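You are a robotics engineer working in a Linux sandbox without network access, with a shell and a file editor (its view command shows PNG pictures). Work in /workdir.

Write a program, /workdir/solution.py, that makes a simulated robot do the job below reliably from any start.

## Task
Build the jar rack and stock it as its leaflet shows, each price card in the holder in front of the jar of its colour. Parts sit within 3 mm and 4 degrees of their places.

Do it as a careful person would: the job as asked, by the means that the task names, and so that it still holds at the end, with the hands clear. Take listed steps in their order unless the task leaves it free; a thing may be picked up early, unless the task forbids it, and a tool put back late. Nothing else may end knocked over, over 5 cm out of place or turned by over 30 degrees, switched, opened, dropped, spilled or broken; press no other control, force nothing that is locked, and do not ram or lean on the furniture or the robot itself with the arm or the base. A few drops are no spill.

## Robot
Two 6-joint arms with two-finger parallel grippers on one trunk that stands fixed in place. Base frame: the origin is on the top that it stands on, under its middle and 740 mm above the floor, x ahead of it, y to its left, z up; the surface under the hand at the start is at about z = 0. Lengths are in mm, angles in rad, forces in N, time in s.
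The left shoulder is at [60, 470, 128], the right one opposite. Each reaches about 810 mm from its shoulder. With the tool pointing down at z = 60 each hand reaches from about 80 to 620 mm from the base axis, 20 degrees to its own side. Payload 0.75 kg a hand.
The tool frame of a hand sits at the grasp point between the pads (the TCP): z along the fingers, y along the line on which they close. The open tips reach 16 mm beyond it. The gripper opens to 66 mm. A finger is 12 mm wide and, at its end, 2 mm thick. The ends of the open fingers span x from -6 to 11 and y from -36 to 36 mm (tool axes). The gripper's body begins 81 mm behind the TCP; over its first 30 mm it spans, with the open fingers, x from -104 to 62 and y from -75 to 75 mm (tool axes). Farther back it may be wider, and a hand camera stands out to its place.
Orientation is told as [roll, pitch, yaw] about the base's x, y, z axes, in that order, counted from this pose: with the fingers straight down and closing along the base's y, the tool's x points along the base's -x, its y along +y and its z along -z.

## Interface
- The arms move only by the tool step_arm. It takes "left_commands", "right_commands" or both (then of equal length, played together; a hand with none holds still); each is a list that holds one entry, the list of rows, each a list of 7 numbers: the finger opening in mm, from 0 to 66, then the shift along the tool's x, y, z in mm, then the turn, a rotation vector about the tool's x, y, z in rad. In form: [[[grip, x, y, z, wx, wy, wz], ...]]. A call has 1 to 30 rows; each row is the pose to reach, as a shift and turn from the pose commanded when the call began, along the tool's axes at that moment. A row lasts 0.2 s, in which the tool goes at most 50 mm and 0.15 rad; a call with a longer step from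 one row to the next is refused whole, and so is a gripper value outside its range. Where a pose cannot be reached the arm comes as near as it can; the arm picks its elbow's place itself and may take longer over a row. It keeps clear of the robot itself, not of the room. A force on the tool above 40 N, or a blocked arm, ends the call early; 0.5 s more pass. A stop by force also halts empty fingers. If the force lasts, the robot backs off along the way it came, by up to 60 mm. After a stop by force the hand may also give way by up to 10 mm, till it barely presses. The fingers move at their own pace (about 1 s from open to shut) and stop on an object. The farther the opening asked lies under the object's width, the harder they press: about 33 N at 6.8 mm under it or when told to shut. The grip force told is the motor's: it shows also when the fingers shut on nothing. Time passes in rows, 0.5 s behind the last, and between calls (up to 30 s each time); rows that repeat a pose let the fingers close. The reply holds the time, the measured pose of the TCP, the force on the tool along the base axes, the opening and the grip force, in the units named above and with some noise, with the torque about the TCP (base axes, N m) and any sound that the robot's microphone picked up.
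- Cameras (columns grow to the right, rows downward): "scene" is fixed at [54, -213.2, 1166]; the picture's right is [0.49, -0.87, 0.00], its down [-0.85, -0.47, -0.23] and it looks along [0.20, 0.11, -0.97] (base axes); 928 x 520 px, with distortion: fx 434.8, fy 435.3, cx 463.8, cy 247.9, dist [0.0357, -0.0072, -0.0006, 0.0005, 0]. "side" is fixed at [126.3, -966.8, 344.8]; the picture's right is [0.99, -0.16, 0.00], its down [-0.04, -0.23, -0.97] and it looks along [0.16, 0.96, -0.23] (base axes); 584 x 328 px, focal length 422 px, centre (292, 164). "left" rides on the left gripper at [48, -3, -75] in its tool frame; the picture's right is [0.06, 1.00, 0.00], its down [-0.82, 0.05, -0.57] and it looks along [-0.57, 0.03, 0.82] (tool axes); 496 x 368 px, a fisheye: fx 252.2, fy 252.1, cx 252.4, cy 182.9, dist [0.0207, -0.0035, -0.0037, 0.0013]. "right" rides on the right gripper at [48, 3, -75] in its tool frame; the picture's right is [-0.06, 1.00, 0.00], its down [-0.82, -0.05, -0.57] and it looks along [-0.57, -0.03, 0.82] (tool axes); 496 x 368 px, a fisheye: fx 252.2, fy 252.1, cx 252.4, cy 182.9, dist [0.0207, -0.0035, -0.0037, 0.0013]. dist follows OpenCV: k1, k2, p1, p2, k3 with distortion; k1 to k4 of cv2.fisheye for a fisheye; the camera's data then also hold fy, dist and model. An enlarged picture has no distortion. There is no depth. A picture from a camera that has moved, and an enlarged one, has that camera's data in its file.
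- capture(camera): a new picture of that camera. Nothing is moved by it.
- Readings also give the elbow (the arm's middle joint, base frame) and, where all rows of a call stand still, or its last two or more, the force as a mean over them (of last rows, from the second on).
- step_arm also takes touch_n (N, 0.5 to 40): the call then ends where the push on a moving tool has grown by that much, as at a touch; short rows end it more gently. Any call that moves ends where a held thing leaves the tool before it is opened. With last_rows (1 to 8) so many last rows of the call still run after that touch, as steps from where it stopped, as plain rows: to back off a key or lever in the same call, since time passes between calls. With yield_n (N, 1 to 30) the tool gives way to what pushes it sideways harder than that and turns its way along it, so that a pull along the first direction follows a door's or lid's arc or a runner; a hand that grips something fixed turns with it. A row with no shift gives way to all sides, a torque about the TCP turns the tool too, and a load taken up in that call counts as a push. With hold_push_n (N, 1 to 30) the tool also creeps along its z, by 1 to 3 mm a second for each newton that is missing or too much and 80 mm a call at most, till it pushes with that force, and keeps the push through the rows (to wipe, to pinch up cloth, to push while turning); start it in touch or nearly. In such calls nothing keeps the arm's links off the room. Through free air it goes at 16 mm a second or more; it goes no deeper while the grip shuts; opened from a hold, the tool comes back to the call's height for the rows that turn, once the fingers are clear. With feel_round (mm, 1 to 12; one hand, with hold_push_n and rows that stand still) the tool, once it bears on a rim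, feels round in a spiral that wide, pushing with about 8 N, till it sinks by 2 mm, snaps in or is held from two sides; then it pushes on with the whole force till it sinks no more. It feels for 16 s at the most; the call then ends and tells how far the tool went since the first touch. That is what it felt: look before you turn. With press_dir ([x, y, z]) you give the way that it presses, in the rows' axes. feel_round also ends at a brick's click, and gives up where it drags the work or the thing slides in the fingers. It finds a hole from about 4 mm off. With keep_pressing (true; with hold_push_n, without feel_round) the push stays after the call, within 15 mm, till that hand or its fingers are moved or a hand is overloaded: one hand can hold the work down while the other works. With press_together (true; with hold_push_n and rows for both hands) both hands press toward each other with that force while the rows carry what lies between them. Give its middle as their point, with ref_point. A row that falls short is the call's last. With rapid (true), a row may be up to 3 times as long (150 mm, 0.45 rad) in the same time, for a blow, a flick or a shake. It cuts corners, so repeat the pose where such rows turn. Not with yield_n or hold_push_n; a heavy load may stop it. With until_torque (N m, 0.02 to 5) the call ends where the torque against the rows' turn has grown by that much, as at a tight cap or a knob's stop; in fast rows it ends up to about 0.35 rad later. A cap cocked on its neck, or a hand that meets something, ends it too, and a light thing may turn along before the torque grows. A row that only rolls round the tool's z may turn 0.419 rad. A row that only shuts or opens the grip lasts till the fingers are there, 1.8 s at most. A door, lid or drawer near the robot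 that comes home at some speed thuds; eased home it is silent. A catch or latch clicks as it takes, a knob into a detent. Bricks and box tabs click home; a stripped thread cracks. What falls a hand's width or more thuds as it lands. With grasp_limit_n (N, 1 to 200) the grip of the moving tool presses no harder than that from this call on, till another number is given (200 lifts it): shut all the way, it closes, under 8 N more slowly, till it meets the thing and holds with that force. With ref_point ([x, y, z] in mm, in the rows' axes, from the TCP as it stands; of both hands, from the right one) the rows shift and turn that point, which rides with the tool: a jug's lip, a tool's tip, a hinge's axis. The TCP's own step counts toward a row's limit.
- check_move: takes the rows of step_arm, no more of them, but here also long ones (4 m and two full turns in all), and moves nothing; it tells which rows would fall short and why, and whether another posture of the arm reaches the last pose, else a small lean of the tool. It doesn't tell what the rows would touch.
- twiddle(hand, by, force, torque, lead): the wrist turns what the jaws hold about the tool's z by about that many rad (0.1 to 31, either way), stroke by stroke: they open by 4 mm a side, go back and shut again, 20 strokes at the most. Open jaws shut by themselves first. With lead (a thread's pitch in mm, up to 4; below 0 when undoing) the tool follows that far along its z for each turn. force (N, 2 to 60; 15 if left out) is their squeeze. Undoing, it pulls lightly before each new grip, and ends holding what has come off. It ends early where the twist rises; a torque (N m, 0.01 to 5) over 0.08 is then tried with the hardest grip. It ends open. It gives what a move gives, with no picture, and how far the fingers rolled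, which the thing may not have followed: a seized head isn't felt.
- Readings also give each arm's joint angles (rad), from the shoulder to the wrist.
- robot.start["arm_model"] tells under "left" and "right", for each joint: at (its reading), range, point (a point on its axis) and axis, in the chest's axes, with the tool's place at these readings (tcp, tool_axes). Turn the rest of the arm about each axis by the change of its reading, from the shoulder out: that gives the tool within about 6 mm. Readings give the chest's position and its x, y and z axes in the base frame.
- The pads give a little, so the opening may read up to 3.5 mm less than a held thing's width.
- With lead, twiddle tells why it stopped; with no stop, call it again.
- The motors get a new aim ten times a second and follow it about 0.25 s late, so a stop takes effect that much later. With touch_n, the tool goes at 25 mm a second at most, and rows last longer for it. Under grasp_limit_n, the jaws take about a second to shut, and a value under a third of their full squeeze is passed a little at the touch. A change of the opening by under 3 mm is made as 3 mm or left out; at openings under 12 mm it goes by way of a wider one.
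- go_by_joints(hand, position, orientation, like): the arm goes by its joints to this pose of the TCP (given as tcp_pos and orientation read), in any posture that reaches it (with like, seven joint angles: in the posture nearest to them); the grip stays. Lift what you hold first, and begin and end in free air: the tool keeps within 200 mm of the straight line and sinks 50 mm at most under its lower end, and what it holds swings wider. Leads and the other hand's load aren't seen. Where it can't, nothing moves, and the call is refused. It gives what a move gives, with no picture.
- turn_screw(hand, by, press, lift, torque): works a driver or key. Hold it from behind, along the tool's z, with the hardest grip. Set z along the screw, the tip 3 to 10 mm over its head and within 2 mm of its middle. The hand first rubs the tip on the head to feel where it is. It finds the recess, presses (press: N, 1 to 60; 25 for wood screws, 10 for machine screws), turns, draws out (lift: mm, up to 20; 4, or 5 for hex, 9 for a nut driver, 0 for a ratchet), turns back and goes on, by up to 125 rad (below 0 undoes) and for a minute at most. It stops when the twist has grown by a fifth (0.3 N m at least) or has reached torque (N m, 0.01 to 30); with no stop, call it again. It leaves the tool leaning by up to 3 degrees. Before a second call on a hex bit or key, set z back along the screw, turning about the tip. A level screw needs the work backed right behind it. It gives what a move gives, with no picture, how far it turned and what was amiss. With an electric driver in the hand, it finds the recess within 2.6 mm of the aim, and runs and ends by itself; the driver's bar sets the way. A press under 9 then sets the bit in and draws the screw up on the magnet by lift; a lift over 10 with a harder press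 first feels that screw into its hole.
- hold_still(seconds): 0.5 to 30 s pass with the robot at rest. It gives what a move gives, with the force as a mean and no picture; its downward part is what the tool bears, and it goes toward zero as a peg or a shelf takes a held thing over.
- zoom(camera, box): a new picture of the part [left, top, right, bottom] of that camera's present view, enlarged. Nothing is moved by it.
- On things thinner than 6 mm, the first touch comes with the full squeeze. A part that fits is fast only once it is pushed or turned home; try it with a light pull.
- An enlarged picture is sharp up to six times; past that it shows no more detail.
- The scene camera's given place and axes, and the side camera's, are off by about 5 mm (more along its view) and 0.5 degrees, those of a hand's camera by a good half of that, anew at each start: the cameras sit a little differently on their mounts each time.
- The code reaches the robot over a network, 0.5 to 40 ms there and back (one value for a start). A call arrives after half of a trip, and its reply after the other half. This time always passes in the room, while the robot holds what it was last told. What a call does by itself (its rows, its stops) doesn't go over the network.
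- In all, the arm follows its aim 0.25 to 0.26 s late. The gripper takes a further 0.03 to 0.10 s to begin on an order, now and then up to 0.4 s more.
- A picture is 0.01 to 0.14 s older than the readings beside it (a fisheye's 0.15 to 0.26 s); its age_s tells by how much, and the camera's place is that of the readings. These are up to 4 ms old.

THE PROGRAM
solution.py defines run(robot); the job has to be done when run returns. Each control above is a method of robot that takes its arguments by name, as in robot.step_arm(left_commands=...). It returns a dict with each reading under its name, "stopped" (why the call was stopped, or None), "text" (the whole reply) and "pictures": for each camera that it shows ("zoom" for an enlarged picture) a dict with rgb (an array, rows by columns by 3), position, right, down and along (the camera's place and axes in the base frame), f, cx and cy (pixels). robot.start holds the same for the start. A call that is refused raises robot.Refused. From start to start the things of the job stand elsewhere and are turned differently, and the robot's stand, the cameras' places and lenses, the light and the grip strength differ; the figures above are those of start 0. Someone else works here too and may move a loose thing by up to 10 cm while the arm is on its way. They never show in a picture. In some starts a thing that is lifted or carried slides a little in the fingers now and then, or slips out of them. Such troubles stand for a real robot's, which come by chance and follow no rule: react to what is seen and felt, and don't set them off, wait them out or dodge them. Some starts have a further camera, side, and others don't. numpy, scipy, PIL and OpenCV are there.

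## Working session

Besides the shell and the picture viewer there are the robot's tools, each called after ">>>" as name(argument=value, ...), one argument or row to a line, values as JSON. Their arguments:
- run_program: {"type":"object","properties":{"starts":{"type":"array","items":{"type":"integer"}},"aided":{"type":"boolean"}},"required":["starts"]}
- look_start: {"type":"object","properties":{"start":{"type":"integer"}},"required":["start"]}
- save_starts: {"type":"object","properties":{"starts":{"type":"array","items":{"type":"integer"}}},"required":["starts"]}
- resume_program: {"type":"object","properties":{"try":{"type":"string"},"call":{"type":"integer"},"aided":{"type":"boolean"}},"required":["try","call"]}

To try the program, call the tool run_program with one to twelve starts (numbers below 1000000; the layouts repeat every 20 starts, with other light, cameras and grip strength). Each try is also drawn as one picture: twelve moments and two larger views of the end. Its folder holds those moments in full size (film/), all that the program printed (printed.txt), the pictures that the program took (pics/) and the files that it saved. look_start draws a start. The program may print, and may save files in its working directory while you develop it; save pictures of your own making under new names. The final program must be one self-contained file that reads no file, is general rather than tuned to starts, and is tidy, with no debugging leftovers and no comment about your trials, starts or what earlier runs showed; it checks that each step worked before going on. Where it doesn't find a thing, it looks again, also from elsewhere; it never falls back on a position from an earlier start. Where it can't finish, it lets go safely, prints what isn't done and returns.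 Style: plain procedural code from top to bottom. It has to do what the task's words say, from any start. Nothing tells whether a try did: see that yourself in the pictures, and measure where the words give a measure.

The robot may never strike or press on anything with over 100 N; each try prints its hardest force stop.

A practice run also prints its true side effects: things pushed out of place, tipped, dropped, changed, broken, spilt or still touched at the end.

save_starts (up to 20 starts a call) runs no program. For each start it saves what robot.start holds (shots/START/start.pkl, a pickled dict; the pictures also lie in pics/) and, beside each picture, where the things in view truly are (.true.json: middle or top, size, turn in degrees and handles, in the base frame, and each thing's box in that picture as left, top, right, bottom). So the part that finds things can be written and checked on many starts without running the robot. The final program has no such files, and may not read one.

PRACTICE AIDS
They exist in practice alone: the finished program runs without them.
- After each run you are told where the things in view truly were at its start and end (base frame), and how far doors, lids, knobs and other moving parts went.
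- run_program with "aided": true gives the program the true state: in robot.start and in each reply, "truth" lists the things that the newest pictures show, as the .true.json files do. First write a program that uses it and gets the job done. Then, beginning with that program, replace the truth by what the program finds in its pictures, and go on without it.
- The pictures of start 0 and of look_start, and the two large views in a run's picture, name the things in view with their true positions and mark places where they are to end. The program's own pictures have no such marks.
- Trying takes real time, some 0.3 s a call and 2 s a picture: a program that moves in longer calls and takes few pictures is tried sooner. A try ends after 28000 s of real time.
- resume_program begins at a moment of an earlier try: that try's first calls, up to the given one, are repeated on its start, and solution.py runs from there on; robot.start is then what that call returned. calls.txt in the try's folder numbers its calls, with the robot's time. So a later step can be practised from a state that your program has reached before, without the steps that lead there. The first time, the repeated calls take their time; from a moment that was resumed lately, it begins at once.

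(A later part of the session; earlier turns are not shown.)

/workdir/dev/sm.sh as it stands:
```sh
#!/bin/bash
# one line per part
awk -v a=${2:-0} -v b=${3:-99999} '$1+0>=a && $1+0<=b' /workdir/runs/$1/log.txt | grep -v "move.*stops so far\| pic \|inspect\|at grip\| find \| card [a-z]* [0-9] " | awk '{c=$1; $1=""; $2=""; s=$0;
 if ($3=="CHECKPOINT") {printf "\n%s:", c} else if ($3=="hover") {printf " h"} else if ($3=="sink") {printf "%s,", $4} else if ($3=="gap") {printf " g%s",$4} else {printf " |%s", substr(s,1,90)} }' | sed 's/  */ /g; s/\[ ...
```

View /workdir/pics/a.png

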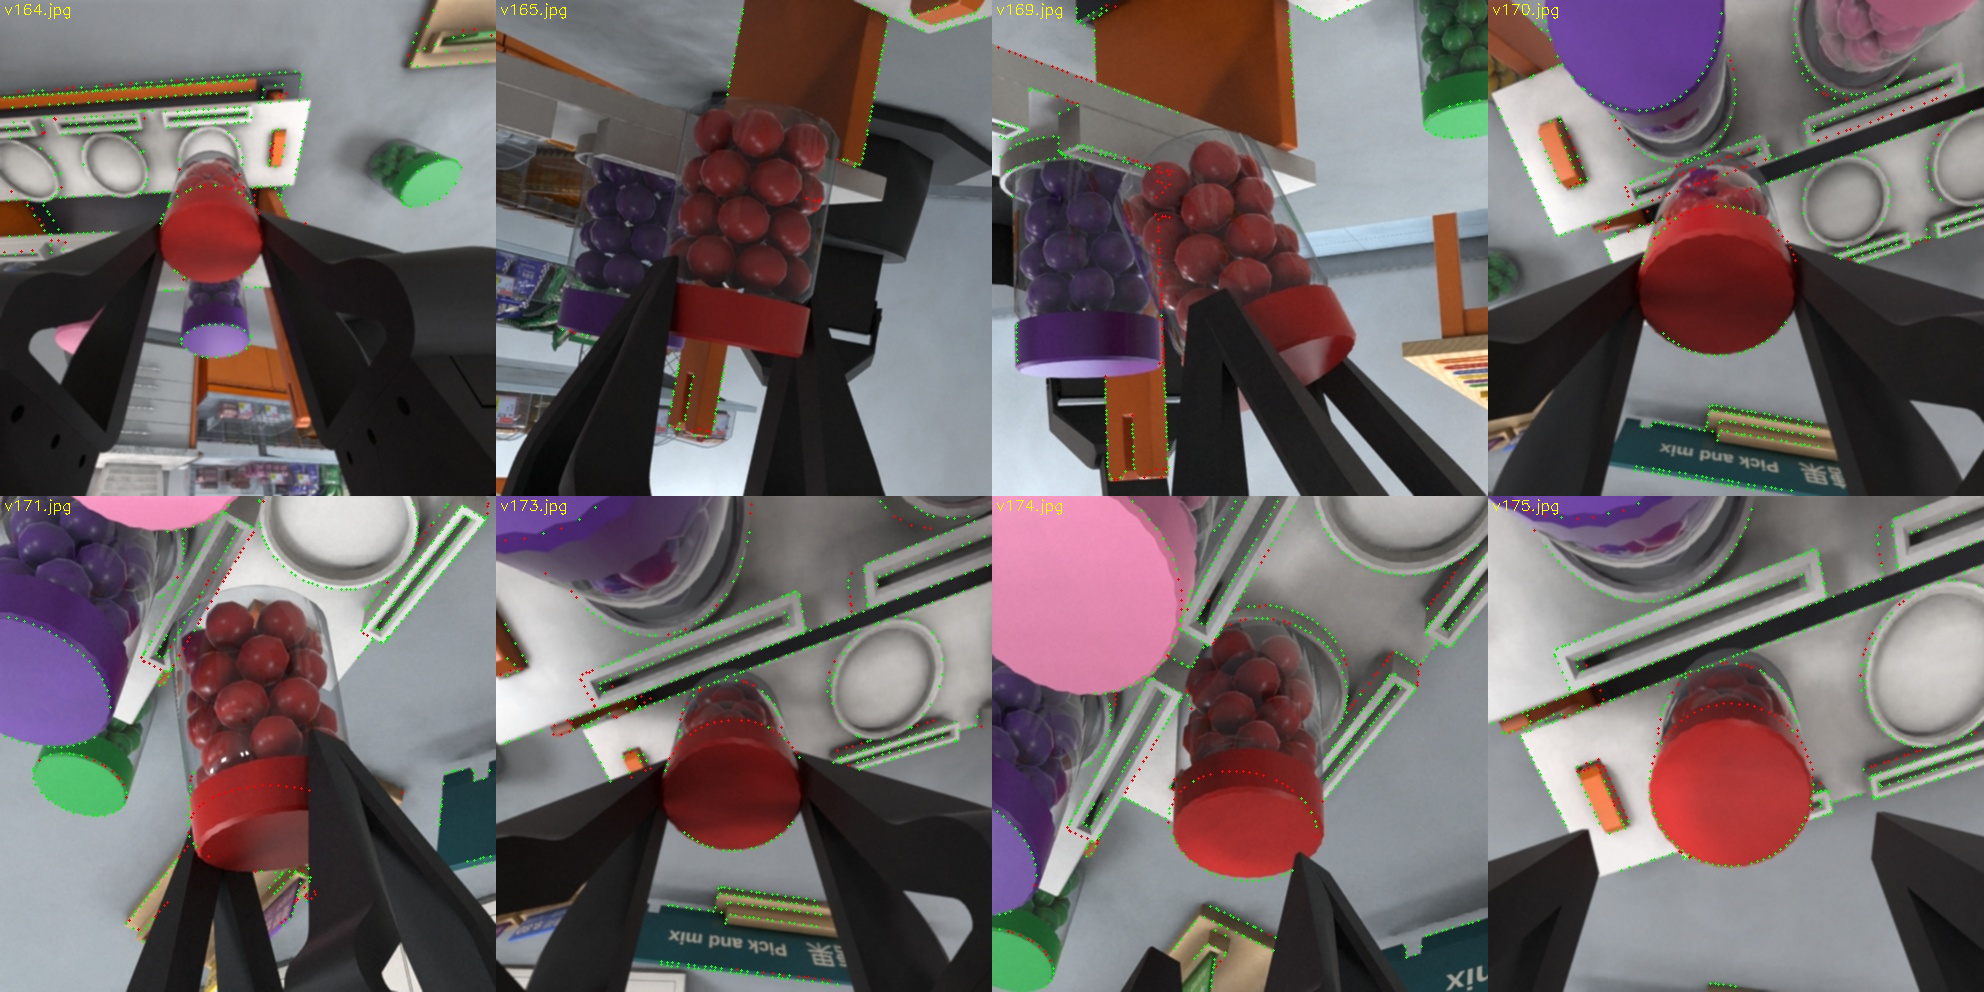

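```bash
cd /workdir; grep -B1 "SLID" runs/0{28,29,30,31,32,33}_*/log.txt | grep -A1 "find.*jar" | grep -v "^--" | cut -c6-150 | sed 's/log.txt//; s/  */ /g' | head -40; cat dev/tt.py; ls dev | tr '\n' ' '
```

```text
031_start40/- 908 1526 find blue jar 0.67/24 0.71/24 0.59/25
031_start40/: 908 1526 SLID left 0.44 [-10.3 0.5 62. ] [0.1 7.9 0. ] [-4.3 0.5 -5.2]
031_start40/-1001 1673 find yellow jar 0.65/31 0.67/30 0.64/31
031_start40/:1001 1673 SLID right 0.13 [ 1.5 -1.2 58.7] [-0.9 -2.3 -0.2] [-1. -0.4 -4.1]
031_start40/-1582 2440 find green jar 0.91/17 0.91/16 0.91/16
031_start40/:1582 2440 SLID left 0.00 [14.3 0. 42.8] [-1.5 0.4 0.5] [ 5.7 0.9 15.3]
031_start50/- 639 1020 find red jar 0.87/20 0.18/22 0.25/16
031_start50/: 639 1020 SLID left 0.44 [ 9.9 0.8 51.6] [ 0.2 -2.5 -0. ] [ 6.4 0.1 -8. ]
031_start55/- 711 1011 find blue jar 0.78/17 0.66/16 0.70/16
031_start55/: 711 1011 SLID scene 0.51 [-21.1 -0.5 39.4] [0.4 8. 0.3] [0.8 0.1 0.9]
032_start3/- 844 1067 find blue jar 0.79/35 0.82/35 0.81/34
032_start3/: 844 1067 SLID right 0.50 [-34. -0.2 58.1] [-0.1 4. 0. ] [ 1.9 -0. 1.2]
033_start1/- 585 955 find blue jar 0.73/24 0.00/0 0.00/0
033_start1/: 585 955 SLID right 0.29 [-18.4 -0.5 0.6] [ 0. 0.6 -0.3] [ 4.9 -0. 3.1]
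033_start7/- 468 702 find red jar 0.61/9 0.71/16 0.36/13
033_start7/: 468 702 SLID right 0.11 [ 6.4 -0. 53.6] [ -0. -13.6 -0. ] [3.8 0.5 3.7]
import pickle,sys
tr=pickle.load(open('/workdir/runs/%s/truth.pkl'%sys.argv[1],'rb'))
last=None
for c,n,t in tr:
    s=[(x['centre'],x['yaw'],x['tilt']) for x in t if x['name']==sys.argv[2]]
    if s!=last and s and int(sys.argv[3])<=c<=int(sys.argv[4]): print(c,*s,end=' | ')
    last=s
print()
armerr.py armerr2.py ba.pkl ba.py ba2.py base0.py base1.py build.py chk.py common.py crop.py ed.py fake.py feas.py feas2.py guard.py jid.py lay.py lg.sh mont.py ortho.py probe.py rect.py rect2.py rp.py s001.pkl s002.pkl slid.py sm.sh t1.py t10.py t11.py t12.py t13.py t14.py t2.py t3.py t4.py t45.py t46.py t47.py t48.py t49.py t5.py t50.py t9.py tdet.py tf.py tf2.py th.py tilt.py tilt2.py tt.py v001.jpg v002.jpg vis0.py 
```

```bash
cd /workdir/dev; python3 tt.py 031_start40 "yellow sweet jar" 990 1040;  python3 tt.py 031_start40 "green sweet jar" 1565 1620; python3 tt.py 031_start50 "red sweet jar" 628 670; cd ..; bash dev/sm.sh 031_start40 880 | cut -c1-900 | head -12; bash dev/sm.sh 031_start50 620 670;  bash dev/sm.sh 033_start1 570
```

```text
994 ([335.0, -80.0, 30.0], -111.0, 0) | 995 ([335.0, -80.0, 48.0], -111.0, 0) | 996 ([333.0, -81.0, 108.0], -111.0, 0) | 997 ([332.0, -98.0, 282.0], -5.0, 38) | 998 ([150.0, -91.0, 88.0], 63.0, 0) | 1000 ([151.0, -91.0, 36.0], 64.0, 1) | 1002 ([152.0, -93.0, 39.0], 63.0, 2) | 1003 ([151.0, -94.0, 40.0], 63.0, 2) | 1005 ([152.0, -93.0, 40.0], 63.0, 2) | 1007 ([152.0, -92.0, 33.0], 63.0, 2) | 1008 ([152.0, -92.0, 31.0], 63.0, 2) | 1009 ([151.0, -93.0, 31.0], 63.0, 2) | 1010 ([152.0, -93.0, 30.0], 63.0, 0) | 1023 ([151.0, -94.0, 30.0], 63.0, 0) | 1024 ([151.0, -94.0, 47.0], 63.0, 1) | 1025 ([150.0,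 -95.0, 108.0], 63.0, 0) | 1026 ([235.0, 123.0, 160.0], 29.0, 0) | 1027 ([235.0, 120.0, 147.0], 29.0, 0) | 1029 ([235.0, 118.0, 95.0], 29.0, 4) | 1031 ([235.0, 119.0, 93.0], 29.0, 4) | 1036 ([237.0, 120.0, 94.0], 29.0, 2) | 1037 ([237.0, 121.0, 94.0], 29.0, 2) | 1038 ([237.0, 120.0, 94.0], 29.0, 2) | 1039 ([236.0, 121.0, 94.0], 29.0, 2) | 1040 ([236.0, 120.0, 95.0], 29.0, 2) | 
1577 ([165.0, 138.0, 86.0], -81.0, 0) | 1578 ([165.0, 137.0, 87.0], -78.0, 1) | 1579 ([166.0, 137.0, 147.0], -78.0, 2) | 1580 ([294.0, 308.0, 81.0], 54.0, 7) | 1581 ([306.0, 332.0, 74.0], 69.0, 2) | 1583 ([306.0, 331.0, 42.0], 69.0, 1) | 1585 ([308.0, 332.0, 40.0], 69.0, 0) | 1586 ([308.0, 331.0, 40.0], 69.0, 0) | 1587 ([308.0, 330.0, 32.0], 69.0, 0) | 1588 ([307.0, 329.0, 32.0], 69.0, 0) | 1589 ([308.0, 329.0, 30.0], 69.0, 0) | 
631 ([346.0, -294.0, 48.0], -90.0, 0) | 632 ([346.0, -294.0, 104.0], -88.0, 0) | 633 ([306.0, -186.0, 147.0], 44.0, 21) | 634 ([254.0, -93.0, 144.0], 159.0, 0) | 638 ([254.0, -92.0, 145.0], 159.0, 0) | 641 ([252.0, -93.0, 96.0], 159.0, 2) | 645 ([251.0, -93.0, 95.0], 159.0, 2) | 647 ([250.0, -93.0, 87.0], 159.0, 2) | 648 ([251.0, -92.0, 87.0], 159.0, 2) | 650 ([250.0, -92.0, 86.0], 159.0, 0) | 
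 h9.0, h8.7, h8.6, | SETBACK the blue jar does not go into its place deliver | SLID left 0.44 [-10.3 0.5 62.] [0.1 7.9 0.] [-4.3 0.5 -5.2] h1.2, | S 0.65 54.00 [1.1 -0.2 -0.] [0.6 0.6 -0.2]
919: | plan red jar 7.01 right [0. 0. 43.] g39.3 h2.2,2.1, | plan red jar 1.17 left [-1.6 -0.9 42.8] g39.6 h0.7, | S 0.84 87.80 [0.6 -0.6 0.] [0.3 0.8 -0.5]
983: | plan yellow jar 7.08 right [0. 0. 43.] g39.6 | SLID right 0.13 [1.5 -1.2 58.7] [-0.9 -2.3 -0.2] [-1. -0.4 -4.1] h2.0,-0.2, | plan yellow jar 2.23 left [-1.3 1.3 55.8] g39.3 h3.1,2.1, | S 0.86 89.20 [0.1 -0.9 0.] [1.2 -0.6 -0.3]
1050: | plan green jar 7.01 right [0. 0. 43.] g39.6 h1.6,0.2, | plan green jar 2.07 left [0.5 -1.8 42.8] g39.3 h2.4,0.6, | S 0.79 65.60 [-2. -1.1 0.1] [-0. -0.9 -0.2]
1118: | S .86 215.20 [-0. 0. -0.] [-0.2 -0.5 0.2] | S 0.81 52.00 [0.6 -1.9 0.] [1.7 0. 0.] | S 0.87 39.40 [0. 0.2 0.] [0.2 0.9 -0.3] | S 0.62 39.60 [1. 0.1 -0.] [0. 0.8 0.1] | S 0.81 51.80 [0.4 0.1 -0.1] [-1.1 -0.1 -2.1] | S 0.69 50.20 [0.8 -1.1 0.1] [0.9 0.5 -0.2] | S 0.79 70.00 [0. -0.6 0.1] [-0.4 0.6 -0.5] | S 0.77 85.40 [-4.9 -0.3 -0.1] [0. -0.1 0.3] | S 0.80 78.20 [-4.6 -0.2 -0.1] [-0.5 0.1 0.2] | S 0.61 99.60 [3.9 -0.2 0.1] [-0.1 -0.2 0.4] | S 0.50 126.60 [3.2 0.2 0.2] [-0.1 -0.3 -0.1] | S 0.81 60.20 [3. 0.2 -0.3] [0.1 0. 0.4] | S 0.80 37.60 [-5.1 -0.1 0.] [-0.2 0.2 0.6] | plan purple jar 1.28 left [0. 2.7 42.5] g39.6 h0.0, | S 0.75 144.80 [-4.9 -0.1 -0.] [-0.1 -0.2 -0.] | plan purple card 5.25 left [0. 0. 45.] g0.3 | S 0.74 93.20 [-0.1 0.1 -0.3] [0. -0.1 0.5] | plan purple jar 0.75 left [0. 2.7 42.5] g39.3 h1.9,-0.4, | S 0.78 106.20 [-0.2 0.1 -0.1] [-0.8 0.9 -0.6] | plan pink jar 
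 | plan red jar 0.26 right [0.9 -1.6 42.8] g39.6 | SLID left 0.44 [9.9 0.8 51.6] [0.2 -2.5 -0.] [6.4 0.1 -8.] h1.3,1.1, | S 0.81 85.20 [0.4 0.7 0.] [-0.4 0.5 -0.4]
656: | plan yellow jar 1.04 right [-1.3 1.3 42.8] g39.6
 | SLID right 0.29 [-18.4 -0.5 0.6] [0. 0.6 -0.3] [4.9 -0. 3.1] | SETBACK the blue jar is not where it was pass_on | SETBACK the blue jar is not where it was pass_on | GIVE UP the blue jar cannot be put in its place | SETBACK there is no room to put the blue jar down persist | SETBACK there is no room to put the blue jar down persist | SETBACK there is no room to put the blue jar down persist | SETBACK there is no room to put the blue jar down persist | SETBACK there is no room to put the blue jar down persist | SETBACK there is no room to put the blue jar down persist | END robot 1028 s, cpu 71 s
```

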